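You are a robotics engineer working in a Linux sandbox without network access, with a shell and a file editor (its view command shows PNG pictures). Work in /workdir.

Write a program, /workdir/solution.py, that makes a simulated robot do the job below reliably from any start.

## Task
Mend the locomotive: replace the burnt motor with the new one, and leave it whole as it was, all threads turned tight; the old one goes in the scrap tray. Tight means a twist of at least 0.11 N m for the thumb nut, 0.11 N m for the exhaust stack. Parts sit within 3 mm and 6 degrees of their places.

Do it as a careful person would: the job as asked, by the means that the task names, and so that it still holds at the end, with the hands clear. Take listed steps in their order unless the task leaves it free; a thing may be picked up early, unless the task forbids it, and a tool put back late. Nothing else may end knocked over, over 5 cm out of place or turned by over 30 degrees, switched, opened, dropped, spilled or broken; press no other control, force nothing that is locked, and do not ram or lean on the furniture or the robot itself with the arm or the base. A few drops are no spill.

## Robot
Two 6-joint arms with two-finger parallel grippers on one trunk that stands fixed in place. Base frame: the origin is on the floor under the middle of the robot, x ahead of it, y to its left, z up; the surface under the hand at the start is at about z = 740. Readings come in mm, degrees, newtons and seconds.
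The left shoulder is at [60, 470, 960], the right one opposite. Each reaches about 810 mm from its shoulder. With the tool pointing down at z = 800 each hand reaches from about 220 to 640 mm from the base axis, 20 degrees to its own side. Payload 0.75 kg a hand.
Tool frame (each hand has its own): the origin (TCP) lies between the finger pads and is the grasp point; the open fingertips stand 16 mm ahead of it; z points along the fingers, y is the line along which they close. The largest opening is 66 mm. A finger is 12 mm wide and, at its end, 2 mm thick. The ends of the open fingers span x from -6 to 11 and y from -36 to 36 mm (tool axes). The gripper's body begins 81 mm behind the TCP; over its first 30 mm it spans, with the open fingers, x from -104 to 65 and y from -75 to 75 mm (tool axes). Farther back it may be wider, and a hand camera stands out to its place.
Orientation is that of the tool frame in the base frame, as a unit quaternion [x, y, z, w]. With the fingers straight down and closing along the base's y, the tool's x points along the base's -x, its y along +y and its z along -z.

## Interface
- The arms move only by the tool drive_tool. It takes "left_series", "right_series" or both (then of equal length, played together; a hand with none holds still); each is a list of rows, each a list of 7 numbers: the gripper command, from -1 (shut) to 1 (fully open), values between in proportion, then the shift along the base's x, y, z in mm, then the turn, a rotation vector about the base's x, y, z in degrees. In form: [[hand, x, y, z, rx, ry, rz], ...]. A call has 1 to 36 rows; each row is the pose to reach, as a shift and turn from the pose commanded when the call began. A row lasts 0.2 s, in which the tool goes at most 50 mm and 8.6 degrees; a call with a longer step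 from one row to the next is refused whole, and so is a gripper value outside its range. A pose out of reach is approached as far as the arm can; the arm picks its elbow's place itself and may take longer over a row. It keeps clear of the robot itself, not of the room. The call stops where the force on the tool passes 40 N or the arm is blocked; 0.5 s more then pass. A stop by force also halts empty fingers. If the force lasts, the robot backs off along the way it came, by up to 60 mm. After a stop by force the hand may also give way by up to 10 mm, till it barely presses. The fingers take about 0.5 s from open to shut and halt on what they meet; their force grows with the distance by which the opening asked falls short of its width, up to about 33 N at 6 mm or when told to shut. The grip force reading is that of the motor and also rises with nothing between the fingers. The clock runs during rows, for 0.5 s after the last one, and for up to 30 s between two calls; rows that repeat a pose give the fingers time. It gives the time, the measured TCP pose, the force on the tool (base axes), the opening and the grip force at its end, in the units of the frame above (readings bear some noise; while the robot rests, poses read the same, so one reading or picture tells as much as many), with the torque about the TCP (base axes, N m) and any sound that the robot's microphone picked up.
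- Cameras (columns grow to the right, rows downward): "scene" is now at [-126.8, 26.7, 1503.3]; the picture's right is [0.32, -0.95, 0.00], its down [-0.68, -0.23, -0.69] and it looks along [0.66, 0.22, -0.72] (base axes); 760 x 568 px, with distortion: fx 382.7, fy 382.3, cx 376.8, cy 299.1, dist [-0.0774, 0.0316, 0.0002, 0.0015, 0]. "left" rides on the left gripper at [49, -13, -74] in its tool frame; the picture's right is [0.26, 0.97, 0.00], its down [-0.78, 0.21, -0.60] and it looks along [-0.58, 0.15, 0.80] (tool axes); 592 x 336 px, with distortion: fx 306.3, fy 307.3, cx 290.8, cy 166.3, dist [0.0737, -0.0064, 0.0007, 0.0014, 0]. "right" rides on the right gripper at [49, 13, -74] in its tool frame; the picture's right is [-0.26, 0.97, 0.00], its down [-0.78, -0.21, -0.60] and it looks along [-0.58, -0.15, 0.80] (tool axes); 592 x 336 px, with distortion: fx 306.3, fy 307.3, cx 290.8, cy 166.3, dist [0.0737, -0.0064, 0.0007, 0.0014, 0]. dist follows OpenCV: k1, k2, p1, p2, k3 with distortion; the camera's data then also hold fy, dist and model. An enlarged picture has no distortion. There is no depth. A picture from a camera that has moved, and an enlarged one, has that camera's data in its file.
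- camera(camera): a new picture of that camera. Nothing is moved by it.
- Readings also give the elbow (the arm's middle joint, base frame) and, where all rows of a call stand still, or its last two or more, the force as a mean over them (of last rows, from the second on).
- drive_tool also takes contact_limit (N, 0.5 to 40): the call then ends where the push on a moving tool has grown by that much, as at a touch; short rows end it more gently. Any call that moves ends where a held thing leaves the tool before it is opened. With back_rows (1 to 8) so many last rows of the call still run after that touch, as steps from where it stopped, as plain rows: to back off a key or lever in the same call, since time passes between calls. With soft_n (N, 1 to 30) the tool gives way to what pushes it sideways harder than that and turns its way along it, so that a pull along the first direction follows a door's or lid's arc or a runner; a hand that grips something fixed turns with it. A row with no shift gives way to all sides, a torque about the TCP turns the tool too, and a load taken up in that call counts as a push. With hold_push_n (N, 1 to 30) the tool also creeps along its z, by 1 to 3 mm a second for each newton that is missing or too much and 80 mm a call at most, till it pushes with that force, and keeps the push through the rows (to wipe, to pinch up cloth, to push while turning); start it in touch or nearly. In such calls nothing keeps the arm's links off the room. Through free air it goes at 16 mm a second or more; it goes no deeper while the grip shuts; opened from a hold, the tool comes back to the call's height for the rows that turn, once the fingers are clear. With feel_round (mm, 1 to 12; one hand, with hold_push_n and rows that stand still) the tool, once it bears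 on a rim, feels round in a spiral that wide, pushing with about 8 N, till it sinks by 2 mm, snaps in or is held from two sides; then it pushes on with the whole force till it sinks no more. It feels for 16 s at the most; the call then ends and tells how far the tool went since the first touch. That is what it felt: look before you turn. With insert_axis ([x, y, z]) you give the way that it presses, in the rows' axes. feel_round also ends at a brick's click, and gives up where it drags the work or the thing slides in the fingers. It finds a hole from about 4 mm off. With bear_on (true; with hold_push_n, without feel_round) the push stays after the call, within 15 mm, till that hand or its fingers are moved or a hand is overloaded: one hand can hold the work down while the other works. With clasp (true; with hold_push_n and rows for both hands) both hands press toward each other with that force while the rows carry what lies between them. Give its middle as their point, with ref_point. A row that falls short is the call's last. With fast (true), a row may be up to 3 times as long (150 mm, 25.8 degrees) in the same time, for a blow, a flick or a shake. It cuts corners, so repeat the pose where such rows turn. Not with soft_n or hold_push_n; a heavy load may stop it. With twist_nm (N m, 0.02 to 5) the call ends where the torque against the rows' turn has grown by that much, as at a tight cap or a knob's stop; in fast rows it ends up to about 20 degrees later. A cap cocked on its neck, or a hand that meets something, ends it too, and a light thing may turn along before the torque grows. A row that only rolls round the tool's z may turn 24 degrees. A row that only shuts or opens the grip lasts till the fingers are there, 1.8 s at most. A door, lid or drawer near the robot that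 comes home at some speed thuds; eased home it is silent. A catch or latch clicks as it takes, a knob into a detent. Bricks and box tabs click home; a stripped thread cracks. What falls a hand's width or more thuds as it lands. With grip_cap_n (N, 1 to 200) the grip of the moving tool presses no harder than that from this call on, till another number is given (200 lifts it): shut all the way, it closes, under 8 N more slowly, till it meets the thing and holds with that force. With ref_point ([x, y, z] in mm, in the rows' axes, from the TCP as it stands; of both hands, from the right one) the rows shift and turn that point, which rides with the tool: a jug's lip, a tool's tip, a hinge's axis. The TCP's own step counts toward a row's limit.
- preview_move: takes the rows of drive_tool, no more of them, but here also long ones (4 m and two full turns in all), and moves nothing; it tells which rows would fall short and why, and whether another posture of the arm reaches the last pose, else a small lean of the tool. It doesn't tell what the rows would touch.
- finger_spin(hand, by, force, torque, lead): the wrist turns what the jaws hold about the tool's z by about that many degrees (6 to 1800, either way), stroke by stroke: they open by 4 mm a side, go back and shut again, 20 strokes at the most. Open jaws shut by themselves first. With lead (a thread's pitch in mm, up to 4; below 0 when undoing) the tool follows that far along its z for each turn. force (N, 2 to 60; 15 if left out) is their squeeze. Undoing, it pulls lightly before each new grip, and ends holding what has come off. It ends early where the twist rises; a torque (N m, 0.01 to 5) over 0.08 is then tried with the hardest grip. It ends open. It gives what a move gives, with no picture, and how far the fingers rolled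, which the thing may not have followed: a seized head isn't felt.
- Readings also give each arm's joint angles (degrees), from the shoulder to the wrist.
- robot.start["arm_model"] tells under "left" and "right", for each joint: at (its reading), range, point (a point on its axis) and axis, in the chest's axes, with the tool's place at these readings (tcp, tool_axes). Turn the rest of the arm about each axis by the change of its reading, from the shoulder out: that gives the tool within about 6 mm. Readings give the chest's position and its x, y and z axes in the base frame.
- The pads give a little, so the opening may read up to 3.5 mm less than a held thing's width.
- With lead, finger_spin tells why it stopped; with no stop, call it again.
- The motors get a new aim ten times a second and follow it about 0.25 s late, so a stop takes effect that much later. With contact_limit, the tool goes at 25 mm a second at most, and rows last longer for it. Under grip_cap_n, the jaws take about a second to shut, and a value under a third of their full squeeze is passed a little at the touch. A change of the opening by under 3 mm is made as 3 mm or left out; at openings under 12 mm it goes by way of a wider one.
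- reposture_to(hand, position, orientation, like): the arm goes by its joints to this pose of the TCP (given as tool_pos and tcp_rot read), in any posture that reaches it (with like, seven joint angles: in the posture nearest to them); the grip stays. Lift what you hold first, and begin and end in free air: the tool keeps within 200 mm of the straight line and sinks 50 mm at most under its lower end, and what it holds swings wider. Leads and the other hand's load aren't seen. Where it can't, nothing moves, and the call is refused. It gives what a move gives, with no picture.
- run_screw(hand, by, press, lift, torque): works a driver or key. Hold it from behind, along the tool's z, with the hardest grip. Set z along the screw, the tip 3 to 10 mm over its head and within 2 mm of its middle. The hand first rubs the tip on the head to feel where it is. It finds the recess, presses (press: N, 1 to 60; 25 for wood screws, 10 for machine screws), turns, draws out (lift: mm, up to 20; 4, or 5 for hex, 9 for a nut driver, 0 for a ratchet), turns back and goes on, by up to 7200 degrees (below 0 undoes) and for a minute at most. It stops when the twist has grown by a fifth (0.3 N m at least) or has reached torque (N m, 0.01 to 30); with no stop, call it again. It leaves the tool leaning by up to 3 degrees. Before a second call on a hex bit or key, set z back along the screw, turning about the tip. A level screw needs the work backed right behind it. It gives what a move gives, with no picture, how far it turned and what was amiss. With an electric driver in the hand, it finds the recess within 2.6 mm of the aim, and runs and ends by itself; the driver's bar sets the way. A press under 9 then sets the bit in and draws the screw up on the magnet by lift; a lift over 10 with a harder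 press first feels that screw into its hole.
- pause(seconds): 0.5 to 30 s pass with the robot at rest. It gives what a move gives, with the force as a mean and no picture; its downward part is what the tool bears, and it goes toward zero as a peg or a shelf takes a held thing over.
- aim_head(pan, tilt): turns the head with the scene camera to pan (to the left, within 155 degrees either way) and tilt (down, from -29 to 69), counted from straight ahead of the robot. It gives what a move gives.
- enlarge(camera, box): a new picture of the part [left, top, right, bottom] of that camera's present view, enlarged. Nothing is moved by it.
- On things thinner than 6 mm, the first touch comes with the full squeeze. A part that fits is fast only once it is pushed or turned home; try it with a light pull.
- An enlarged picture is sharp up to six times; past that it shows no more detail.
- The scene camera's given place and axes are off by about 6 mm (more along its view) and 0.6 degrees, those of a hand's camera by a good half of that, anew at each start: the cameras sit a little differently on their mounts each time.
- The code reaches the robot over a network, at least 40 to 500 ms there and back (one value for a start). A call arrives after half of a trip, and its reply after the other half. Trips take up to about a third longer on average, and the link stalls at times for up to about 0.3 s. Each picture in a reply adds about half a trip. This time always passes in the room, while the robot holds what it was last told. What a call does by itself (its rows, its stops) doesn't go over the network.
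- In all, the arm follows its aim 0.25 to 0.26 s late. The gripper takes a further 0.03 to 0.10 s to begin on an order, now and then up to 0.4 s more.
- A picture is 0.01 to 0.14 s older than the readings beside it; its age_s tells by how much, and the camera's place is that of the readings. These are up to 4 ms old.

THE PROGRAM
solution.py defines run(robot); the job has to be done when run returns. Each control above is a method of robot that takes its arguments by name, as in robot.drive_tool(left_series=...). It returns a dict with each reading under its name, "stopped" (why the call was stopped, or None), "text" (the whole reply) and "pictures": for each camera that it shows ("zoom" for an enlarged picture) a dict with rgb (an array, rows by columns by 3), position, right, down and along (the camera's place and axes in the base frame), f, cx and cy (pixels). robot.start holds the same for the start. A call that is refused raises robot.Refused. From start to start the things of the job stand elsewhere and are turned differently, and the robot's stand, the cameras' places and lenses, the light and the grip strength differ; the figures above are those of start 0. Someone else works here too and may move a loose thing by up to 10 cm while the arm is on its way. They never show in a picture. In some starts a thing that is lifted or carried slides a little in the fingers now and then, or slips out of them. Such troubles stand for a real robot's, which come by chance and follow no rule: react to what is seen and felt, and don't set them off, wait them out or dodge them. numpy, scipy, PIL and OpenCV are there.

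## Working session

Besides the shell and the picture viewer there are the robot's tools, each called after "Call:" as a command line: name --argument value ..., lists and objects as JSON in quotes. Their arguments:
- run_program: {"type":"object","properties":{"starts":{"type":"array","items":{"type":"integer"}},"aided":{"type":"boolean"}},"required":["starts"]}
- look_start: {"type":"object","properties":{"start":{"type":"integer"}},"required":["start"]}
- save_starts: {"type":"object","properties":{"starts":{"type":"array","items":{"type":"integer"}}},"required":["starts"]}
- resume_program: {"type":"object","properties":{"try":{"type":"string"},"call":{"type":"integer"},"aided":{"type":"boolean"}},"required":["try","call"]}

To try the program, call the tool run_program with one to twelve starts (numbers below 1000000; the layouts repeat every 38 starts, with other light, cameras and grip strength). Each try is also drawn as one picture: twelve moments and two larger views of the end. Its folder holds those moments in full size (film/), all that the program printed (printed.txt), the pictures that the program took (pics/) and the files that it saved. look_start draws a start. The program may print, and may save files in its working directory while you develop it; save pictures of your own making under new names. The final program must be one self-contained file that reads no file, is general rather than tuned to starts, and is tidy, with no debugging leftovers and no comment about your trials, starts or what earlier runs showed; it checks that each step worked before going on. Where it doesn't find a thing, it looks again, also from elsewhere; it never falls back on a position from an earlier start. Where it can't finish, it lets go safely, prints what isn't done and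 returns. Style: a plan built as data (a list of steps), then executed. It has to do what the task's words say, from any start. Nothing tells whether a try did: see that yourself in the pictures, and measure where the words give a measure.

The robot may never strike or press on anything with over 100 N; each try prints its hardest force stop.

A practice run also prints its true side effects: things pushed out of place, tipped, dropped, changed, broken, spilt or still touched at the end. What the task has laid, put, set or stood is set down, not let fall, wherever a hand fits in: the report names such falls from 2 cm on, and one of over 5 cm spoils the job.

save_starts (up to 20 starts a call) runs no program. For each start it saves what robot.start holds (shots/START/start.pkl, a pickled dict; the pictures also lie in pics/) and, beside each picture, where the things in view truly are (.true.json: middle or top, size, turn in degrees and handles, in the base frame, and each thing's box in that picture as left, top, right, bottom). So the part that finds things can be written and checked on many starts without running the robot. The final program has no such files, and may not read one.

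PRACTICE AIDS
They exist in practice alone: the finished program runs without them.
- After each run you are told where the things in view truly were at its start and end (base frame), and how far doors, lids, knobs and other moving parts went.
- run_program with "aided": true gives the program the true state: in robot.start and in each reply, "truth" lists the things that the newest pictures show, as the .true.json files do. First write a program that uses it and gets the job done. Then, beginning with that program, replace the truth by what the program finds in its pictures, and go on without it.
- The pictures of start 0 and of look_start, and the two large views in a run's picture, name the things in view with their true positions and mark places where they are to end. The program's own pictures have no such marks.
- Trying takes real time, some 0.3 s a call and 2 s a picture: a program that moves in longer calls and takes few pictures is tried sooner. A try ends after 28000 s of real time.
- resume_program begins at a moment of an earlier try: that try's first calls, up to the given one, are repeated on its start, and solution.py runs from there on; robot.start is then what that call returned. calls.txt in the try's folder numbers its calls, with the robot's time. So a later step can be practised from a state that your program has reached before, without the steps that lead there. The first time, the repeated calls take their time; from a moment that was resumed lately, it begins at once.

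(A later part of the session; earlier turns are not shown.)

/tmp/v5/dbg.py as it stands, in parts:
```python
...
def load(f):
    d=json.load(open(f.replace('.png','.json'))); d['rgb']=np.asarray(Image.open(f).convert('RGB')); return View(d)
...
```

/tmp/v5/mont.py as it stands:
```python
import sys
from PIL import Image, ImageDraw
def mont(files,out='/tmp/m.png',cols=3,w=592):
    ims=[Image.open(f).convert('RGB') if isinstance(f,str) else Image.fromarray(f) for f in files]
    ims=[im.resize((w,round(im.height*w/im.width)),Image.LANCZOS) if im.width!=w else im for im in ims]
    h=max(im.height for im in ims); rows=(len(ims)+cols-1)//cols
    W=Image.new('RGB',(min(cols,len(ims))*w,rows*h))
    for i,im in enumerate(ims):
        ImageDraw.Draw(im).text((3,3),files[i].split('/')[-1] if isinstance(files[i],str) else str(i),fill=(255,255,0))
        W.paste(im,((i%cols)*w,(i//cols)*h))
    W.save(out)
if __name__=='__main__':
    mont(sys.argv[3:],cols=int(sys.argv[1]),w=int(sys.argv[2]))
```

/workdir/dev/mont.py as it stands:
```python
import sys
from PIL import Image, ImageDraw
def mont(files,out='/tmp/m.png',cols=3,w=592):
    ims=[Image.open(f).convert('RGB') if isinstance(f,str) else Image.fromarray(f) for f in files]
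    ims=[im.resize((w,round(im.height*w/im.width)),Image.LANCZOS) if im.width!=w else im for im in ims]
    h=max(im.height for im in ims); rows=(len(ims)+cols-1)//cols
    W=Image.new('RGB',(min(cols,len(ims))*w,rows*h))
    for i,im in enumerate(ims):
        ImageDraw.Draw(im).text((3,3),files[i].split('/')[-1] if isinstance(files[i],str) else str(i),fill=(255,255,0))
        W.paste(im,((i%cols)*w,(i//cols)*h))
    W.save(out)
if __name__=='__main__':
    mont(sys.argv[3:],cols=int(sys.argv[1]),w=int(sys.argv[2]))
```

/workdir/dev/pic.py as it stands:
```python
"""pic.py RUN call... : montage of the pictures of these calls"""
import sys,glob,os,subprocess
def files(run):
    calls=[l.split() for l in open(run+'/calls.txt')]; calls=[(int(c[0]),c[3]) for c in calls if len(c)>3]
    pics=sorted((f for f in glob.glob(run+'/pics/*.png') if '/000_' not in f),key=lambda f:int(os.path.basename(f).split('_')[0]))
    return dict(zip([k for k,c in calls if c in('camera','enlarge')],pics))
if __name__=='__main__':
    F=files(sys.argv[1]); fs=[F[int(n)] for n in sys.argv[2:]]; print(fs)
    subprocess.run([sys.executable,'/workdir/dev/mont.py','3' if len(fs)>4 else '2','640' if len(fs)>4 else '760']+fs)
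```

View /tmp/m.png

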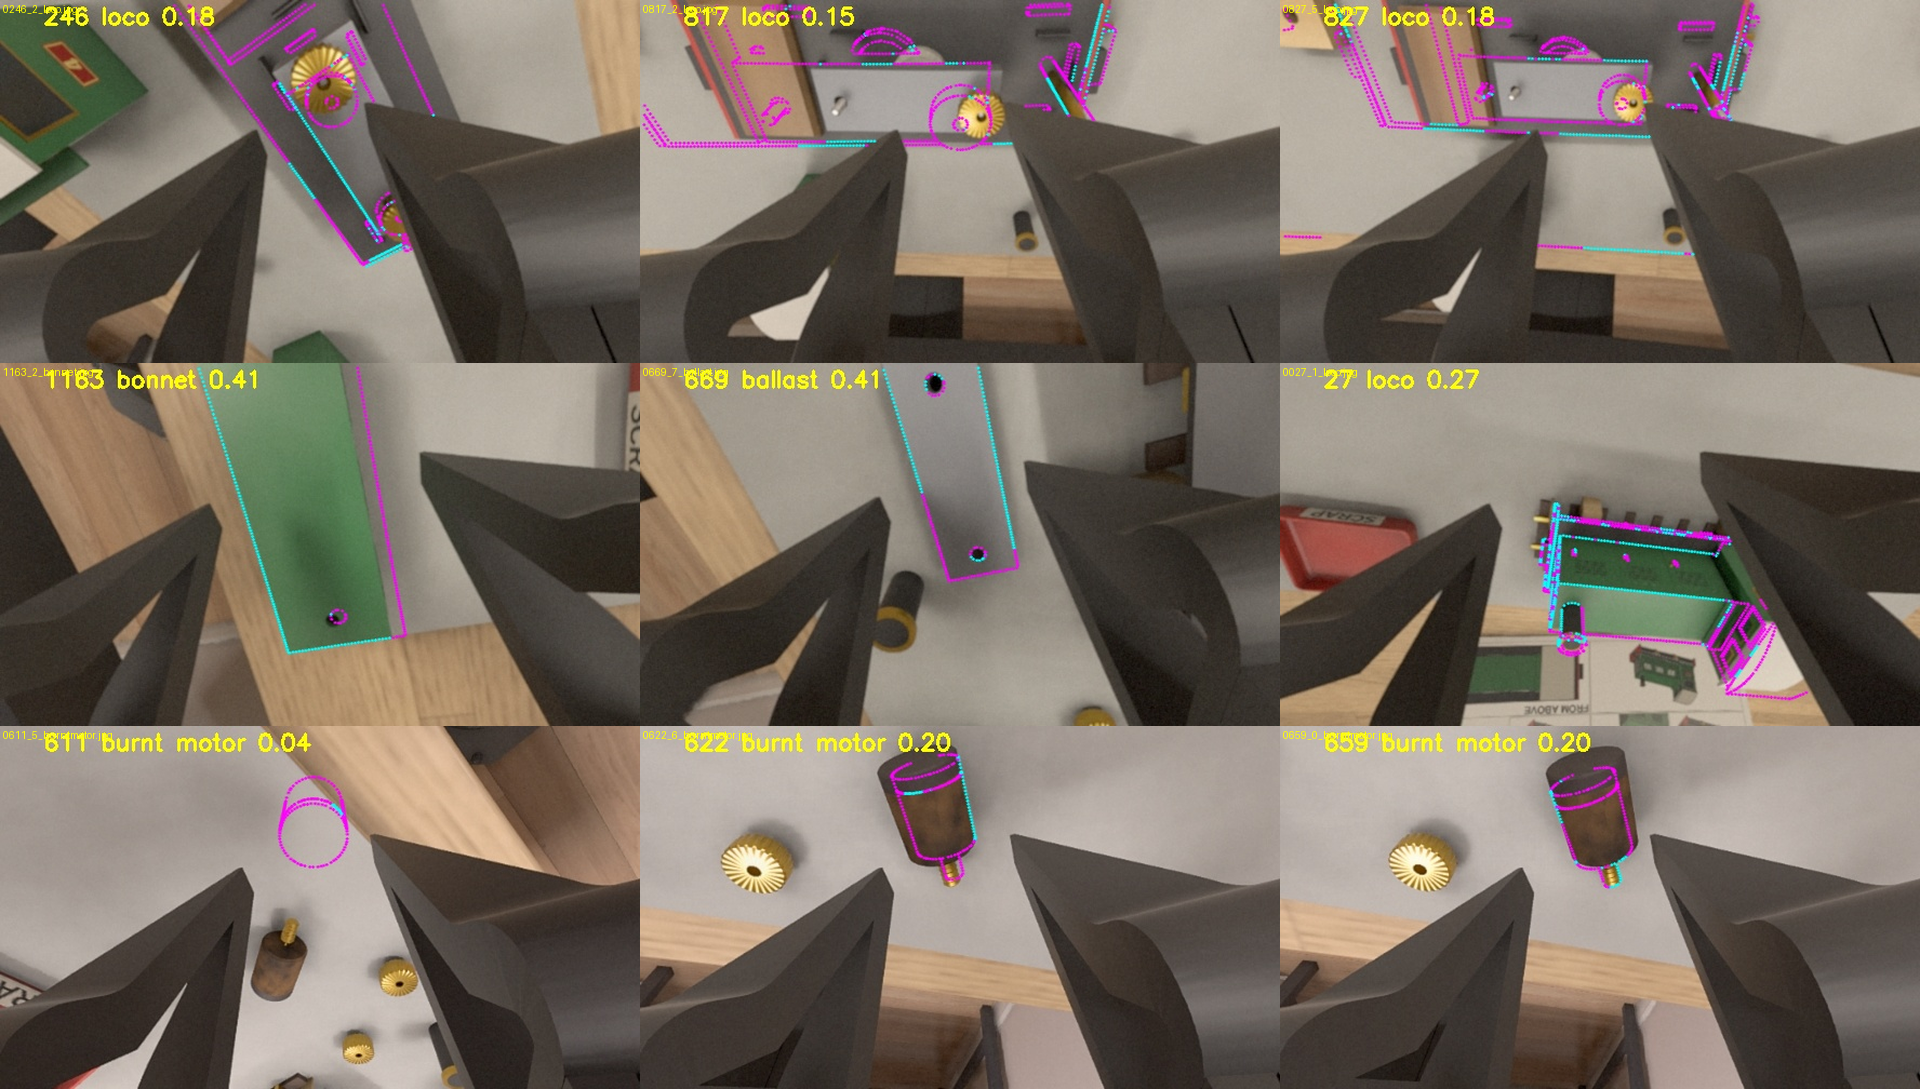

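```bash
cd /workdir/dev; export OMP_NUM_THREADS=1; cat > /tmp/e.py <<'E'
import pickle,glob,sys,numpy as np
sys.path.insert(0,'/workdir/dev')
from job import *
np.set_printoptions(precision=1,suppress=True,linewidth=200)
for s in sys.argv[1:]:
    print('==',s)
    ds=sorted(((pickle.load(open(f,'rb')),f) for f in glob.glob('/workdir/runs/%s/*.pkl'%s) if 'drv' not in f),key=lambda d:d[0]['n'])
    for d,f in ds: print(f.split('/')[-1].ljust(10),d['n'],*[h['error'] for h in d['hands']])
E
python /tmp/e.py 055_start20 055_start29 055_start26; python - <<'E'
import pickle,numpy as np
np.set_printoptions(precision=1,suppress=True,linewidth=200)
D=pickle.load(open('/workdir/runs/055_start20/drv.pkl','rb'))
for d in D:
    if 229<=d['n']<=247 or 775<=d['n']<=850: print(d['n'],d['by'],len(d['rows']),d['q1'],d['T'][:3,3],d['F'],'t',d['t'])
E
sed -n 1,18p ../runs/055_start29/out.txt | cut -c1-200
```

```text
== 055_start20
s0.pkl     34 [  0.7  -0.4  -0.   -1.2  -1.8   3.3 -16.5  -0.9  -1.8] [  0.2  -0.5  -0.1   2.5  -2.3   3.6 -16.6  -6.7  -1.6]
s1.pkl     64 [  0.6  -0.3   0.2  -1.3  -1.7   3.1 -18.3  -1.7  -1.6] [  0.2  -0.5  -0.1   2.5  -2.3   3.6 -16.6  -6.7  -1.6]
s2.pkl     197 [  0.6  -0.3   0.2  -1.3  -1.7   3.1 -18.3  -1.7  -1.6] [ -0.1  -0.5  -0.3   2.5  -2.5   3.1 -18.8  -7.6  -2.4]
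s3.pkl     228 [  0.6  -0.3   0.2  -1.3  -1.7   3.1 -18.3  -1.7  -1.6] [ -0.2  -0.4  -0.1   2.3  -2.8   3.2 -20.3  -7.   -2.2]
t246.pkl   246 [  0.6  -0.3   0.2  -1.3  -1.7   3.1 -18.3  -1.7  -1.6] [ -0.2   0.3  -1.3   2.5  -2.9   3.3 -22.9 -11.3   1.4]
s4.pkl     397 [  0.6  -0.3   0.2  -1.3  -1.7   3.1 -18.3  -1.7  -1.6] [ -0.    0.1  -1.3   2.5  -2.5   3.5 -21.  -12.   -1.7]
s5.pkl     535 [  0.6  -0.3   0.2  -1.3  -1.7   3.1 -18.3  -1.7  -1.6] [ -0.2   0.5  -1.4   2.4  -2.3   2.6 -21.9  -8.2   1.1]
s6.pkl     567 [  0.6  -0.3   0.2  -1.3  -1.7   3.1 -18.3  -1.7  -1.6] [ -0.6   0.4  -0.7   2.2  -2.7   2.2 -24.4  -5.4   2.3]
s7.pkl     598 [  0.6  -0.3   0.2  -1.3  -1.7   3.1 -18.3  -1.7  -1.6] [ -0.7   0.3  -0.8   2.6  -2.8   2.4 -24.8  -5.8   2.1]
s8.pkl     665 [  0.3  -0.3   0.1  -1.4  -1.8   3.  -19.7  -2.5  -2.2] [ -0.7   0.3  -0.8   2.6  -2.8   2.4 -24.8  -5.8   2.1]
s9.pkl     717 [  0.3  -0.3   0.1  -1.4  -1.8   3.  -19.7  -2.5  -2.2] [ -0.6  -0.   -0.6   2.4  -2.6   2.6 -23.7  -5.1  -0.5]
t817.pkl   817 [  0.3  -0.3   0.1  -1.4  -1.8   3.  -19.7  -2.5  -2.2] [ -0.6  -1.2   1.1   2.6  -1.1   3.  -26.2  -8.2 -18.5]
t827.pkl   827 [  0.3  -0.3   0.1  -1.4  -1.8   3.  -19.7  -2.5  -2.2] [ -0.6  -1.2   1.1   2.6  -1.1   3.  -26.2  -8.2 -18.5]
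t837.pkl   837 [  0.3  -0.3   0.1  -1.4  -1.8   3.  -19.7  -2.5  -2.2] [ -0.6  -1.2   1.1   2.6  -1.1   3.  -26.2  -8.2 -18.5]
s10.pkl    943 [  0.3  -0.3   0.1  -1.4  -1.8   3.  -19.7  -2.5  -2.2] [ -0.1  -1.2   0.3   2.6  -2.5   2.9 -20.3  -9.4  -9. ]
s11.pkl    1159 [  0.3  -0.3   0.1  -1.4  -1.8   3.  -19.7  -2.5  -2.2] [  0.5  -4.3   3.9   2.4  -3.    3.9  -9.9  -8.9 -20.7]
t1163.pkl  1163 [  0.3  -0.3   0.1  -1.4  -1.8   3.  -19.7  -2.5  -2.2] [  0.5  -4.3   3.9   2.4  -3.    3.9  -9.9  -8.9 -20.7]
t1174.pkl  1174 [  0.3  -0.3   0.1  -1.4  -1.8   3.  -19.7  -2.5  -2.2] [  0.5  -4.3   3.9   2.4  -3.    3.9  -9.9  -8.9 -20.7]
t1185.pkl  1185 [  0.3  -0.3   0.1  -1.4  -1.8   3.  -19.7  -2.5  -2.2] [  0.5  -4.3   3.9   2.4  -3.    3.9  -9.9  -8.9 -20.7]
fail.pkl   1196 [  0.3  -0.3   0.1  -1.4  -1.8   3.  -19.7  -2.5  -2.2] [  0.5  -4.3   3.9   2.4  -3.    3.9  -9.9  -8.9 -20.7]
t1196.pkl  1196 [  0.3  -0.3   0.1  -1.4  -1.8   3.  -19.7  -2.5  -2.2] [  0.5  -4.3   3.9   2.4  -3.    3.9  -9.9  -8.9 -20.7]
== 055_start29
s0.pkl     34 [ 0.1 -0.1 -0.1 -0.5 -0.1  0.  -1.7 -1.4  0. ] [-0.4 -2.3 -0.7  3.9 -3.5 -1.1 -3.3 -6.5 -1.2]
s1.pkl     62 [ 0.1 -0.  -0.1 -0.5 -0.1  0.  -1.7 -1.4  0. ] [-0.4 -2.3 -0.7  3.9 -3.5 -1.1 -3.3 -6.5 -1.2]
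s2.pkl     220 [ 0.5  0.4  0.4 -2.   1.3  0.9  1.1 -9.9  4.1] [-0.4 -2.3 -0.7  3.9 -3.5 -1.1 -3.3 -6.5 -1.2]
s3.pkl     260 [  0.1   0.2   0.3  -2.9   0.5   2.2  -2.6 -12.4   3.1] [-0.4 -2.3 -0.7  3.9 -3.5 -1.1 -3.3 -6.5 -1.2]
s4.pkl     398 [-0.4  0.1  0.2 -0.5  0.3  0.7 -2.2 -7.   2.8] [-0.4 -2.3 -0.7  3.9 -3.5 -1.1 -3.3 -6.5 -1.2]
s5.pkl     542 [-0.1  0.3 -0.3 -0.4  0.5 -0.3 -2.8 -3.1  2.2] [-0.4 -2.3 -0.7  3.9 -3.5 -1.1 -3.3 -6.5 -1.2]
s6.pkl     574 [ 0.1  0.4 -0.4 -0.7  0.6  0.1 -0.6 -2.7  2.5] [-0.4 -2.3 -0.7  3.9 -3.5 -1.1 -3.3 -6.5 -1.2]
t611.pkl   611 [-0.3  0.2 -0.  -0.7  0.2 -0.3 -4.1 -5.8  1.9] [-0.4 -2.3 -0.7  3.9 -3.5 -1.1 -3.3 -6.5 -1.2]
t622.pkl   622 [-0.3  0.2 -0.  -0.7  0.2 -0.3 -4.1 -5.8  1.9] [-0.4 -2.3 -0.7  3.9 -3.5 -1.1 -3.3 -6.5 -1.2]
t633.pkl   633 [-0.3  0.2 -0.  -0.7  0.2 -0.3 -4.1 -5.8  1.9] [-0.4 -2.3 -0.7  3.9 -3.5 -1.1 -3.3 -6.5 -1.2]
fail.pkl   659 [-0.3  0.2 -0.  -0.7  0.2 -0.3 -4.1 -5.8  1.9] [-0.4 -2.3 -0.7  3.9 -3.5 -1.1 -3.3 -6.5 -1.2]
t659.pkl   659 [-0.3  0.2 -0.  -0.7  0.2 -0.3 -4.1 -5.8  1.9] [-0.4 -2.3 -0.7  3.9 -3.5 -1.1 -3.3 -6.5 -1.2]
== 055_start26
s0.pkl     34 [  0.3   0.3  -0.2  -4.    1.   -0.1   9.1 -14.2   1.2] [-0.3 -1.  -0.1  0.1 -2.6 -2.8  2.7 -7.4 -1.3]
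s1.pkl     65 [  0.5   0.3  -0.2  -3.9   0.9   0.2  10.8 -14.4   0.9] [-0.3 -1.  -0.1  0.1 -2.6 -2.8  2.7 -7.4 -1.3]
s2.pkl     202 [  0.6   0.2   0.   -3.7   1.5   0.5  11.5 -14.2   1.7] [-0.3 -1.  -0.1  0.1 -2.6 -2.8  2.7 -7.4 -1.3]
s3.pkl     232 [  0.7   0.3  -0.1  -4.2   1.4   0.4  11.8 -14.5   1. ] [-0.3 -1.  -0.1  0.1 -2.6 -2.8  2.7 -7.4 -1.3]
s4.pkl     358 [  0.7   0.4  -0.2  -3.9   1.6   0.2  13.1 -14.3   1.5] [-0.3 -1.  -0.1  0.1 -2.6 -2.8  2.7 -7.4 -1.3]
s5.pkl     481 [  0.8   0.5  -0.2  -3.5   1.8   0.1  14.3 -14.    2.2] [-0.3 -1.  -0.1  0.1 -2.6 -2.8  2.7 -7.4 -1.3]
s6.pkl     510 [  0.7   0.6  -0.4  -3.6   2.    0.3  15.1 -14.8   2.3] [-0.3 -1.  -0.1  0.1 -2.6 -2.8  2.7 -7.4 -1.3]
s7.pkl     544 [  0.7   0.6  -0.4  -3.6   2.    0.3  15.1 -14.8   2.3] [-0.  -0.4  0.6  0.  -2.2 -2.6  4.9 -9.5 -0.8]
s8.pkl     595 [  0.9   0.4  -0.1  -3.7   1.    0.6  14.2 -12.5   2.4] [-0.  -0.4  0.6  0.  -2.2 -2.6  4.9 -9.5 -0.8]
s9.pkl     652 [  1.    0.3  -0.1  -3.9   1.3   0.8  15.  -12.3   2. ] [-0.  -0.4  0.6  0.  -2.2 -2.6  4.9 -9.5 -0.8]
s10.pkl    807 [  1.1   0.5  -0.2  -4.    1.6   0.9  15.3 -13.4   2.7] [-0.  -0.4  0.6  0.  -2.2 -2.6  4.9 -9.5 -0.8]
s11.pkl    966 [  1.2   0.8  -0.7  -3.9   1.8   0.4  16.7 -11.2   3. ] [-0.  -0.4  0.6  0.  -2.2 -2.6  4.9 -9.5 -0.8]
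s12.pkl    1010 [ 1.3  0.8 -0.8 -3.8  1.9  0.8 16.7 -9.3  2.2] [-0.  -0.4  0.6  0.  -2.2 -2.6  4.9 -9.5 -0.8]
s13.pkl    1147 [ 1.3  0.8 -1.  -4.2  1.6  1.3 15.  -9.   2.6] [-0.  -0.4  0.6  0.  -2.2 -2.6  4.9 -9.5 -0.8]
s14.pkl    1195 [ 1.5  0.9 -1.  -4.1  1.6  1.2 15.1 -9.5  1.6] [-0.  -0.4  0.6  0.  -2.2 -2.6  4.9 -9.5 -0.8]
229 g 1 [ -4.3 -12.3 103.8  -2.3  92.1  -7.6] [-141.1 -454.6 1058.7] [3.5, 0.3, 1.4] t 312.4
230 move 16 [ 46.4  61.9  15.4  -2.9  97.1 149.8] [ -5.5  11.5 920.5] [-1.7, -2.4, -0.9] t 316.5
231 move 2 [ 46.4  54.6  33.7  -2.6  82.5 150.1] [ -1.9  16.4 902.2] [0.1, -1.0, 0.7] t 317.5
233 move 1 [ 46.4  61.2  27.4  -3.1  86.3 150. ] [ -0.5  14.8 872.8] [0.4, 1.1, 2.6] t 318.6
235 steer 2 [ 46.1  62.3  26.9  -3.1  86.2 149.8] [ -0.9  11.6 858.6] [-2.9, -2.1, 1.6] t 319.8
236 steer 3 [ 46.5  62.2  27.5  -3.2  85.6 150. ] [ -3.2  14.1 856.2] [-2.3, -2.6, 1.7] t 320.9
237 steer 2 [ 46.3  62.5  27.   -3.1  85.8 149.9] [ -1.5  13.2 855.4] [-4.9, -4.1, 1.6] t 321.9
238 g 1 [ 46.2  62.5  27.1  -2.8  85.7 150. ] [ -2.   13.3 855.3] [-1.6, -1.8, 2.7] t 322.8
239 roll 18 [  46.3   62.6   26.5   -1.9   85.8 -155.9] [ -3.6  17.3 858.1] [2.1, 3.9, 7.5] t 327.1
241 g 1 [  46.5   62.5   26.9   -1.7   85.5 -156.1] [ -5.5  18.6 855.9] [4.8, 5.1, -0.2] t 328.6
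242 move 3 [  46.4   64.6   20.5   -2.    90.8 -156.1] [ -6.1  16.4 867.7] [6.8, 7.2, -2.3] t 329.8
243 roll 13 [ 46.4  66.1  16.   -2.9  93.2 152.8] [ -2.5  15.4 875. ] [3.8, 3.4, -0.8] t 333.0
244 move 1 [ 46.4  61.1  23.2  -2.7  89.9 153.4] [ -3.9  14.7 890.5] [-3.9, -4.6, -1.8] t 333.8
245 move 1 [ 46.3  58.2  28.7  -2.9  85.9 149.8] [ -1.4  14.2 892.6] [1.4, 1.8, 2.4] t 334.5
247 g 1 [ 46.3  58.2  29.6  -3.   85.7 149.8] [ -3.1  12.4 886.9] [-10.2, -9.6, -0.4] t 336.1
775 move 1 [  41.4   60.    26.6   -1.3   99.1 -153.3] [ -1.2 -48.3 879.1] [0.9, 1.0, -3.4] t 979.3
776 move 1 [  41.9   55.1   32.7   -1.8   95.3 -155.7] [ -3.6 -45.5 896.6] [9.9, 9.2, -0.1] t 980.1
778 move 1 [  42.    57.7   28.2   -2.3   96.8 -155.9] [ -1.9 -45.9 888.3] [-11.1, -11.0, -1.2] t 981.2
780 move 1 [  41.7   56.9   31.4   -2.1   95.8 -156.2] [ -2.6 -48.2 885.6] [0.6, 1.1, -0.9] t 982.8
782 steer 3 [  41.8   56.5   32.2   -2.    94.5 -156.1] [ -1.4 -45.3 885.6] [5.6, 4.8, 0.8] t 984.2
783 steer 3 [  41.9   55.7   36.6   -2.    91.3 -155.9] [ -4.2 -46.8 870.6] [9.4, 7.8, 0.7] t 985.4
784 steer 2 [  41.9   56.    35.4   -2.    92.2 -155.9] [ -3.6 -46.1 873.7] [-8.8, -6.8, -2.1] t 986.4
785 steer 1 [  41.8   55.7   36.3   -2.    91.2 -155.9] [ -2.7 -46.3 871.4] [6.4, 6.8, 1.6] t 987.1
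786 steer 3 [  41.8   55.4   38.6   -2.    89.3 -155.9] [ -3.3 -47.3 863.4] [6.5, 5.6, 1.2] t 988.3
787 steer 3 [  41.8   55.3   39.2   -2.    88.3 -155.9] [ -2.2 -46.4 861.2] [3.4, 1.6, 2.4] t 989.5
788 steer 1 [  41.8   55.1   40.4   -2.    87.4 -155.9] [ -3.5 -47.4 855.9] [5.1, 4.0, 1.3] t 990.3
789 g 1 [  41.8   55.2   40.4   -2.1   87.5 -155.8] [ -3.3 -47.5 855.8] [-1.2, -2.7, 0.8] t 991.2
790 roll 18 [ 41.9  55.1  40.6  -3.1  87.5 149.9] [ -2.6 -50.  855.4] [2.3, 1.8, 3.2] t 995.5
792 g 1 [ 41.9  55.1  40.7  -3.1  87.1 150.2] [ -1.9 -49.1 855.1] [7.2, 6.7, -0.1] t 997.2
793 move 3 [ 41.9  54.6  36.   -3.1  92.5 150.1] [ -2.9 -49.8 883.8] [0.9, 0.7, -3.9] t 998.4
794 roll 13 [  41.9   54.1   36.2   -2.2   92.1 -152.8] [ -3.7 -46.5 888.1] [13.0, 12.3, 0.8] t 1001.6
795 move 1 [  41.9   57.2   29.7   -2.4   97.1 -156.3] [ -3.2 -46.8 890.9] [-4.1, -3.3, 1.5] t 1002.3
796 move 1 [  41.8   58.    30.3   -1.8   96.8 -156.3] [ -5.  -47.  879.4] [0.4, 1.1, 2.2] t 1003.1
798 steer 2 [  41.6   58.2   31.    -1.8   95.9 -156.3] [ -2.7 -49.3 873.5] [-1.6, -0.7, 2.3] t 1004.3
799 steer 3 [  41.8   59.7   28.2   -1.8   97.8 -156. ] [ -3.8 -47.2 873.5] [-10.4, -10.1, -0.4] t 1005.5
800 steer 2 [  41.8   60.9   25.1   -1.8   99.5 -156. ] [ -1.7 -45.7 878.1] [-4.8, -4.0, -0.3] t 1006.5
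801 steer 2 [  41.8   60.4   26.1   -1.8   99.1 -156. ] [ -2.6 -46.8 877.6] [0.8, -0.4, 0.7] t 1007.5
802 steer 3 [  41.8   60.2   26.8   -1.8   98.2 -156. ] [ -1.8 -46.  875.6] [-1.1, -2.0, 2.0] t 1008.7
803 steer 2 [  41.8   59.7   29.1   -1.8   96.4 -155.9] [ -2.3 -45.5 869.6] [2.2, 0.5, 1.9] t 1009.6
804 steer 3 [  41.8   59.1   31.6   -1.8   94.3 -155.8] [ -2.7 -45.7 861.6] [0.6, 1.1, 2.1] t 1010.8
805 steer 1 [  41.8   59.2   31.9   -1.8   94.1 -155.8] [ -2.5 -46.4 858.8] [1.6, 2.0, 2.9] t 1011.8
806 steer 1 [  41.8   59.2   32.3   -1.8   93.8 -155.8] [ -2.8 -46.8 856.8] [-1.1, -0.3, 2.6] t 1012.5
807 g 1 [  41.8   59.5   32.    -1.8   94.3 -155.8] [ -3.6 -47.4 856.2] [-7.2, -6.4, 1.5] t 1013.7
808 roll 18 [ 41.8  59.3  32.5  -3.   94.  150. ] [ -1.6 -50.5 855.4] [-0.7, -1.1, 1.1] t 1020.7
810 g 1 [ 41.8  59.   33.5  -3.   93.2 150.2] [ -1.6 -50.7 853.1] [9.0, 8.5, 0.5] t 1022.5
811 move 4 [ 41.8  61.4  25.2  -3.  100.5 150.1] [ -2.6 -51.6 872.4] [9.9, 8.6, -0.8] t 1023.9
812 roll 13 [  41.8   61.7   24.    -2.1  101.2 -152.7] [ -4.3 -48.7 875.2] [6.2, 6.2, -1.6] t 1027.1
813 move 1 [  41.8   61.4   22.5   -2.2  101.9 -153.1] [ -2.5 -47.5 885.9] [10.5, 8.8, -2.0] t 1027.9
814 move 1 [  41.8   56.5   29.8   -2.2   97.1 -155.8] [ -2.5 -47.4 897.7] [11.7, 9.5, 0.0] t 1028.7
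816 move 1 [  41.8   61.5   21.8   -2.2  100.3 -156.3] [ -3.9 -48.3 874.9] [-5.2, -4.2, -0.5] t 1030.8
818 g 1 [  41.9   61.    23.5   -2.2   98.4 -156.2] [ -2.5 -46.7 870.9] [5.6, 5.2, -1.2] t 1032.5
819 move 5 [  41.9   58.6   16.9   -2.   106.4 -156.3] [ -9.9 -52.  929.2] [5.5, 4.8, -1.7] t 1034.1
820 move 28 [ -3.8 -10.6  98.5  -2.8  93.8  -7.3] [-146.6 -453.9 1059.8] [1.1, 0.7, -3.5] t 1040.4
825 move 28 [  42.    59.5   18.7   -2.   104.2 -156.1] [ -8.8 -49.9 911.5] [8.2, 7.8, -1.9] t 1049.2
826 move 1 [  42.    54.5   29.5   -2.1   94.4 -156.1] [ -2.8 -44.8 906.1] [6.4, 6.0, 0.6] t 1049.9
828 g 1 [  42.    52.9   31.2   -2.3   93.5 -156.1] [ -2.8 -45.7 913.4] [-6.4, -5.8, 0.8] t 1051.7
829 move 4 [  42.    55.5   21.    -2.3  103.4 -156.2] [ -9.3 -51.7 939.7] [1.7, 1.5, -3.7] t 1053.0
830 move 28 [ -4.8 -11.   94.9  -2.6  95.3  -8.3] [-144.4 -459.1 1080.9] [2.0, -0.8, -3.5] t 1059.4
835 move 28 [  41.9   59.1   16.8   -2.1  105.4 -155.9] [ -8.4 -50.5 925.1] [-5.2, -5.5, -0.6] t 1068.4
836 move 2 [  41.9   54.1   30.7   -2.    93.2 -156.2] [ -1.9 -44.3 903.9] [0.9, 0.8, 1.0] t 1069.4
838 g 1 [  41.9   54.3   31.2   -2.    93.3 -156.2] [ -3.5 -45.5 898.9] [-9.5, -7.6, -2.0] t 1071.4
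839 move 5 [  42.    56.9   21.4   -1.9  101.7 -156.3] [ -6.9 -47.7 923.5] [9.6, 8.7, -0.7] t 1073.0
840 move 1 [  42.    58.8   17.3   -1.9  105.  -156.2] [ -8.6 -49.3 925.5] [6.1, 6.2, -0.9] t 1074.0
841 move 28 [ -4.6 -10.8  95.5  -2.8  95.3  -8.1] [-145.8 -458.9 1076.6] [0.2, 0.0, -3.8] t 1080.2
846 move 28 [  41.9   59.4   18.2   -1.8  104.5 -156. ] [ -8.8 -50.3 914.3] [7.3, 6.0, -2.7] t 1089.3
847 move 1 [  42.    53.2   31.5   -2.5   93.2 -156.1] [ -2.6 -46.6 908.1] [-4.5, -5.0, -1.1] t 1090.2
849 move 2 [  42.    56.6   35.1   -1.9   92.7 -155.8] [ -3.9 -45.6 871.6] [0.3, 0.5, 1.8] t 1092.1
STEP 0 get_ready locomotive
   7 get_ready/find_loco loco x [21.1 25.5 -1.2  0.1  0.1  0.1] s0.52 n2042
   8 get_ready/find_loco loco x [-0.2 -0.  -1.1  0.1  0.1 -0. ] s0.51 n2115
   11 search tray [  49.4 -290.   760.2] t0 | true tray [  50. -290.  763.] y-90 t0
   11 search new motor [-14.4 243.3 782.3] t0 | true new motor [-14. 243. 774.] y-18 t0
   15 get_ready/calibrate -1 x [ 1.7  0.3 -1.9 -0.2  0.3  0.2] s0.89 n200
   17 take_bearings/sight_loco loco x [ 0.5  1.7 -0.6 -0.2  0.5  0.1] s0.41 n797
   17 take_bearings/sight_loco loco x [ 0.4  1.6 -0.7 -0.2  0.4  0.1] s0.47 n1080
   19 take_bearings/sight_loco loco x [-0.  -0.4 -0.2  0.1  0.1  0.1] s0.45 n841
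   19 take_bearings/sight_loco loco x [ 0.1 -0.4 -0.1  0.   0.1  0.1] s0.48 n1053
   25 get_ready/calibrate -1 x [-4.8 -2.  -0.   0.1 -0.1 -0.4] s0.85 n193
   27 take_bearings/sight_loco loco x [ 0.3 -4.6 -2.7 -2.4 -2.9  0.5] s0.12 n803
   27 take_bearings/sight_loco loco x [ 7.8 -5.3 -5.2 -4.5 -1.5 -1.1] s0.52 n1128
   29 take_bearings/sight_loco loco x [-1.1 -2.2  0.1 -0.2  0.1 -0.2] s0.04 n411
   29 take_bearings/sight_loco loco x [ -4.8  -7.3 -19.7  -3.3   1.9   0.2] s0.55 n730
   at None | true locomotive leaflet [269. -19. 873.] y-82 t0
== saved s0 call 34 t 57.4 real 104
STEP 1 set_aside cab
```

```bash
cd /workdir/dev; ls ../runs/055_start23/pics | head -8; python pic.py ../runs/055_start23 586 600 612 665 672 685 2>&1 | tail -1; sed -n 590,615p ../runs/055_start23/calls.txt
```

```text
000_left.json
000_left.png
000_right.json
000_right.png
000_scene.json
000_scene.png
007_scene.json
007_scene.png
KeyError: 665
590 908.2 s drive_tool
591 909.3 s drive_tool
592 910.5 s drive_tool
593 911.7 s drive_tool
594 913.4 s drive_tool
595 914.6 s drive_tool
596 915.8 s drive_tool
597 916.7 s drive_tool
598 917.7 s drive_tool
599 922.7 s drive_tool
600 923.0 s camera
601 928.0 s drive_tool
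602 930.0 s drive_tool
603 931.0 s reposture_to
604 932.1 s drive_tool
605 940.3 s drive_tool
606 943.0 s drive_tool
607 951.1 s drive_tool
608 954.4 s drive_tool
609 958.5 s drive_tool
610 959.5 s reposture_to
611 959.7 s enlarge
612 960.1 s enlarge
613 960.5 s enlarge
614 978.9 s drive_tool
615 980.4 s drive_tool
```

```bash
cd /workdir/dev; python pic.py ../runs/055_start23 586 600 613 658 672 685 2>&1 | tail -1; python - <<'E'
import pickle,numpy as np
np.set_printoptions(precision=1,suppress=True,linewidth=200)
D=pickle.load(open('/workdir/runs/055_start23/drv.pkl','rb'))
for d in D:
    if 593<=d['n']<=609 or 670<=d['n']<=678: print(d['n'],d['by'],len(d['rows']),d['q1'],d['T'][:3,3],d['T'][:3,1].round(2)*100,d['F'],d['M'],'gap',d['gap'],'t',d['t'])
E
```

```text
['../runs/055_start23/pics/637_left.png', '../runs/055_start23/pics/652_left.png', '../runs/055_start23/pics/665_zoom.png', '../runs/055_start23/pics/712_left.png', '../runs/055_start23/pics/727_left.png', '../runs/055_start23/pics/740_zoom.png']
593 g 1 [22.5 43.9 92.7 56.5 45.5 63.7] [ 49.7 270.8 767.6] [-100.    5.    0.] [-1.3, 1.2, 2.6] [-0.01, 0.09, -0.03] gap 22.0 t 911.7
594 steer 5 [22.5 43.7 91.9 54.6 46.8 66.2] [ 48.7 270.8 771.1] [-100.    5.    2.] [0.2, 0.1, -6.0] [-0.02, -0.12, -0.02] gap 22.0 t 913.4
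595 steer 2 [22.5 42.7 91.9 54.1 47.3 66.3] [ 49.6 270.  779.8] [-100.    6.    1.] [5.9, -2.9, -5.5] [-0.01, -0.13, 0.01] gap 22.0 t 914.6
596 steer 2 [22.5 42.3 91.9 53.7 47.8 66.9] [ 49.1 270.  783.4] [-100.    7.    1.] [4.4, -2.0, -5.5] [-0.05, -0.17, 0.04] gap 22.0 t 915.8
597 move 1 [22.3 40.7 93.3 54.3 47.3 67.2] [ 48.3 272.2 791.1] [-100.    5.    1.] [7.8, -3.1, -3.7] [0.03, 0.07, -0.05] gap 22.0 t 916.7
598 move 1 [22.3 36.4 93.6 51.7 49.4 71.2] [ 48.6 272.2 824.7] [-100.    5.    1.] [5.0, -2.1, -4.3] [-0.02, -0.1, -0.01] gap 22.0 t 917.7
599 move 21 [  41.1   21.   128.6  131.7   21.9 -150.8] [-57.1 237.3 828.3] [87. 49. -2.] [4.9, -2.5, -3.9] [0.1, 0.02, 0.06] gap 22.0 t 922.7
601 move 20 [  41.5   24.4  128.8  139.4   22.9 -160.1] [-57.2 240.8 806.3] [87. 49.  1.] [1.5, 0.2, 3.4] [0.14, 0.04, 0.08] gap 22.0 t 928.0
602 g 6 [  41.6   26.8  128.8  143.    24.9 -163.9] [-57.6 241.2 793.4] [87. 49.  1.] [-1.3, 1.9, 6.3] [0.1, 0.06, 0.08] gap 22.0 t 930.0
604 g 1 [  41.6   26.8  128.8  143.    24.9 -164.1] [-57.7 241.  793.5] [87. 49.  2.] [-1.7, 0.6, -0.4] [-0.02, 0.0, 0.0] gap 40.0 t 932.1
605 move 36 [ 41.3  21.5 128.9 133.5  21.5 115.6] [-58.1 239.4 823. ] [ 32. -59.  74.] [2.8, -2.7, -3.9] [0.17, -0.02, 0.0] gap 40.0 t 940.3
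606 move 12 [ 41.7  20.3 129.8 137.8  21.8 176. ] [-57.8 239.8 830.6] [92. 19. 35.] [4.8, -2.3, -4.4] [0.01, -0.01, -0.08] gap 40.0 t 943.0
607 move 36 [ 42.2   7.8 127.1  93.2  12.  -41.7] [-57.5 239.8 904.1] [  0.  73. -69.] [1.5, 0.4, -2.7] [-0.14, 0.09, 0.11] gap 40.0 t 951.1
608 move 13 [  41.9    4.2  127.    84.8   13.5 -128.7] [-60.9 239.1 928.8] [92. 19. 35.] [0.6, -1.9, -2.8] [-0.09, 0.12, 0.11] gap 40.0 t 954.4
609 move 16 [ -2.2 -18.1 108.2  -6.5  89.3  -2.1] [-105.8  595.8 1062.5] [ -2. 100.   5.] [0.3, -1.0, -3.7] [-0.09, -0.07, -0.15] gap 40.0 t 958.5
670 move 1 [ 37.6  55.   56.5  21.2 102.   34.3] [-54.8 234.6 825.6] [ -0. 100.  -1.] [9.1, -6.5, -2.5] [-0.08, -0.11, -0.06] gap 22.6 t 1091.5
671 move 15 [  41.3   20.8  129.   133.4   21.7 -154.1] [-57.3 238.4 828.7] [88. 48.  1.] [0.1, -1.5, 2.8] [0.04, 0.03, 0.05] gap 22.6 t 1095.4
673 move 21 [  40.9   24.6  128.9  137.9   23.7 -158.5] [-56.5 242.7 805.6] [87. 49. -0.] [-1.2, 2.4, 3.4] [0.11, 0.07, 0.07] gap 22.6 t 1100.9
674 g 6 [  41.    26.9  128.9  141.4   25.6 -162.2] [-57.2 242.5 793.6] [87. 50. -0.] [-2.9, 4.2, 6.3] [0.11, 0.1, 0.06] gap 22.6 t 1102.9
676 g 1 [  41.    26.9  128.8  141.4   25.6 -162.2] [-57.1 242.1 793.7] [87. 49. -0.] [-2.4, 0.7, -0.3] [-0.01, 0.03, 0.0] gap 40.6 t 1105.0
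677 move 36 [ 40.7  21.6 128.9 132.6  22.2 116.5] [-56.3 240.8 823.4] [ 32. -58.  75.] [3.4, -2.1, -5.9] [-0.04, -0.1, -0.13] gap 40.6 t 1113.1
678 move 12 [ 41.3  20.4 129.9 135.5  22.7 175.2] [-59.4 239.5 830.4] [92. 15. 37.] [4.5, -2.9, -3.8] [0.13, 0.05, 0.04] gap 40.6 t 1115.6
```

View /tmp/m.png

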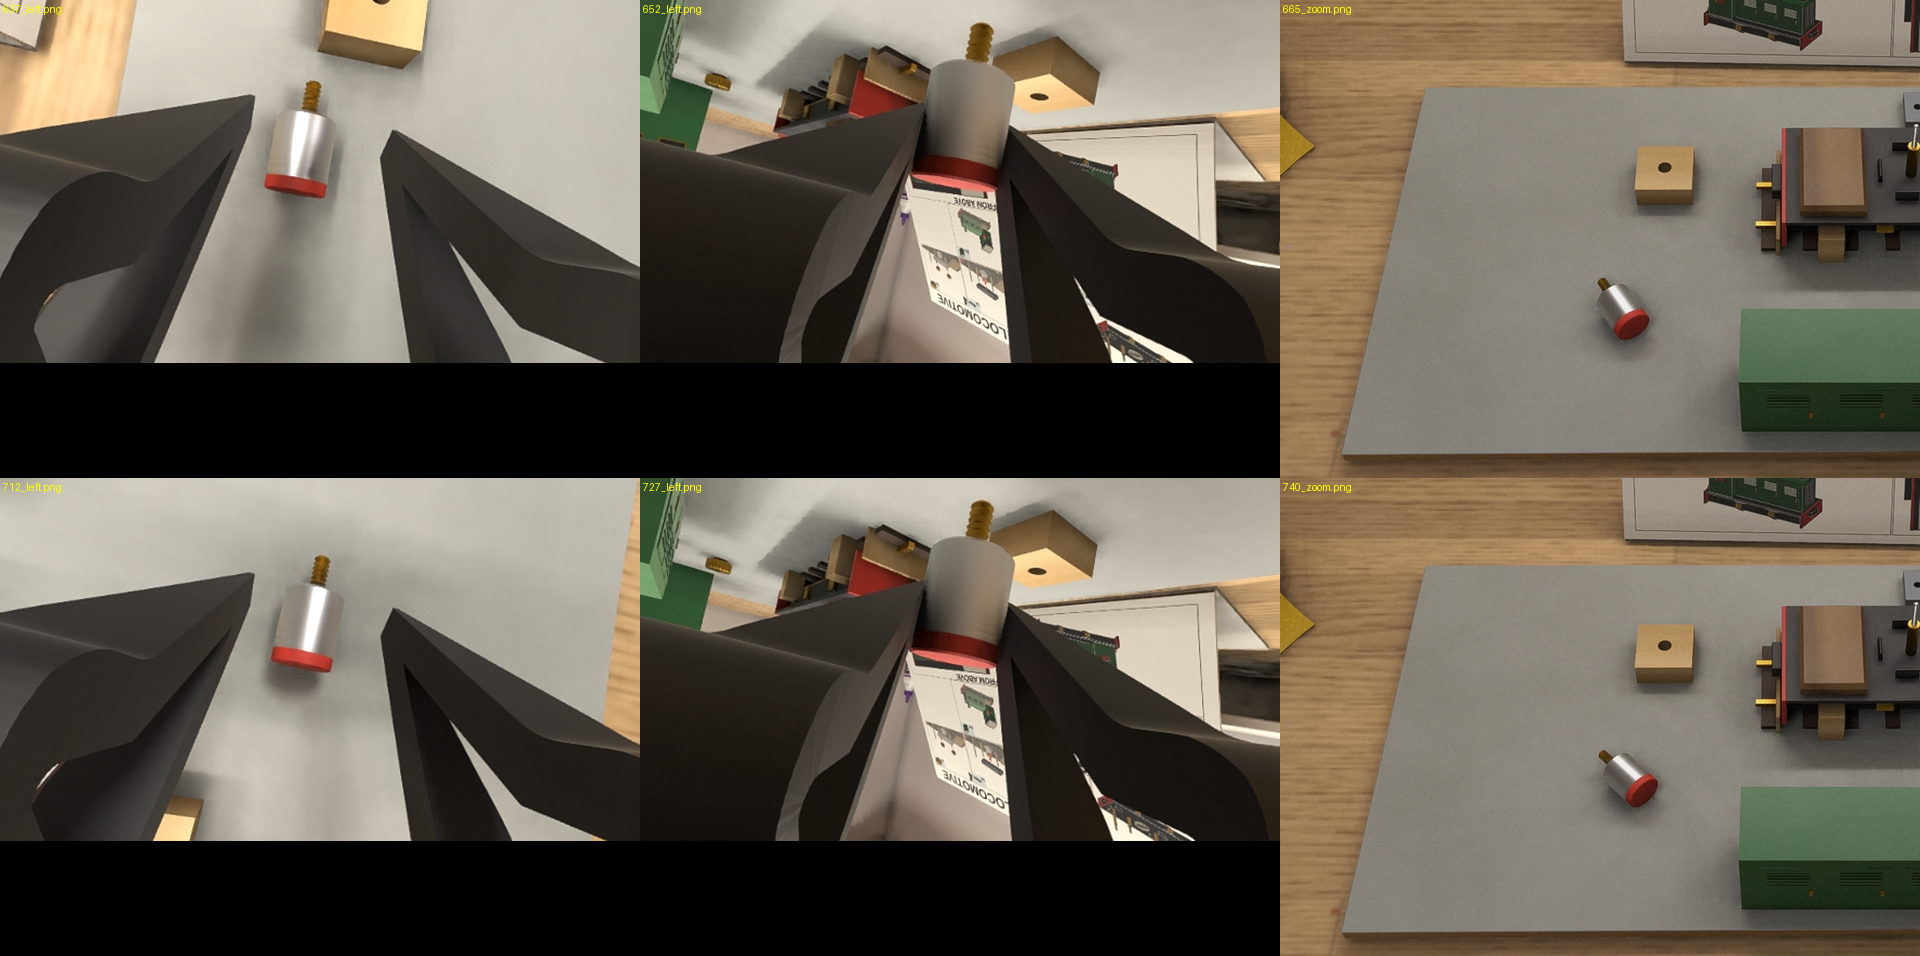

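```bash
cd /workdir/dev; cat ../runs/054_start22/printed.txt; sed -n 548,600p ../runs/054_start22/calls.txt | tr '\n' ';'; python pic.py ../runs/054_start22 553 561 565 583 594 598 614 629 632 | tail -1; python - <<'E'
import pickle
s=pickle.load(open('/workdir/shots/11/start.pkl','rb'))
print(s['arm_model']['left']['range'],s['arm_model']['right']['range'])
E
```

```text
Trouble with the new motor: the new motor is not where it was.
Trouble with the new motor: a pose is out of reach.
Trouble with the new motor: the new motor is not where it was.
Trouble with the new motor: the new motor is not to be found.
Trouble with the new motor: the new motor is not to be found.
Not done: put on: new motor; put on: ballast; screw on: front nut; screw on: rear nut; put on: bonnet; screw on: stack; put on: cab
548 848.2 s enlarge;549 848.5 s enlarge;550 853.0 s drive_tool;551 855.5 s drive_tool;552 856.8 s drive_tool;553 857.1 s camera;554 858.5 s drive_tool;555 860.2 s drive_tool;556 861.4 s drive_tool;557 864.0 s drive_tool;558 865.0 s reposture_to;559 865.3 s enlarge;560 865.6 s enlarge;561 866.0 s enlarge;562 872.7 s drive_tool;563 874.5 s drive_tool;564 875.6 s drive_tool;565 875.9 s camera;566 878.1 s drive_tool;567 879.0 s drive_tool;568 880.2 s drive_tool;569 881.5 s drive_tool;570 882.6 s drive_tool;571 883.8 s drive_tool;572 885.1 s drive_tool;573 886.2 s drive_tool;574 887.2 s drive_tool;575 888.9 s drive_tool;576 890.2 s drive_tool;577 891.4 s drive_tool;578 892.5 s drive_tool;579 893.5 s drive_tool;580 894.6 s drive_tool;581 896.8 s drive_tool;582 897.7 s drive_tool;583 898.0 s camera;584 899.9 s drive_tool;585 901.9 s drive_tool;586 902.9 s reposture_to;587 904.0 s drive_tool;588 905.8 s drive_tool;589 907.0 s drive_tool;590 910.0 s drive_tool;591 910.9 s reposture_to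;592 911.1 s enlarge;593 911.5 s enlarge;594 911.9 s enlarge;595 925.7 s drive_tool;596 928.3 s drive_tool;597 929.9 s drive_tool;598 930.1 s camera;599 931.6 s drive_tool;600 932.7 s drive_tool;['../runs/054_start22/pics/605_left.png', '../runs/054_start22/pics/613_zoom.png', '../runs/054_start22/pics/617_left.png', '../runs/054_start22/pics/635_left.png', '../runs/054_start22/pics/647_zoom.png', '../runs/054_start22/pics/651_left.png', '../runs/054_start22/pics/668_left.png', '../runs/054_start22/pics/683_zoom.png', '../runs/054_start22/pics/687_left.png']
[[-175.0, 175.0], [-104.0, 70.0], [0.0, 0.0], [2.0, 178.0], [-175.0, 175.0], [-105.0, 126.0], [-175.0, 175.0]] [[-175.0, 175.0], [-104.0, 70.0], [0.0, 0.0], [2.0, 178.0], [-175.0, 175.0], [-105.0, 126.0], [-175.0, 175.0]]
```

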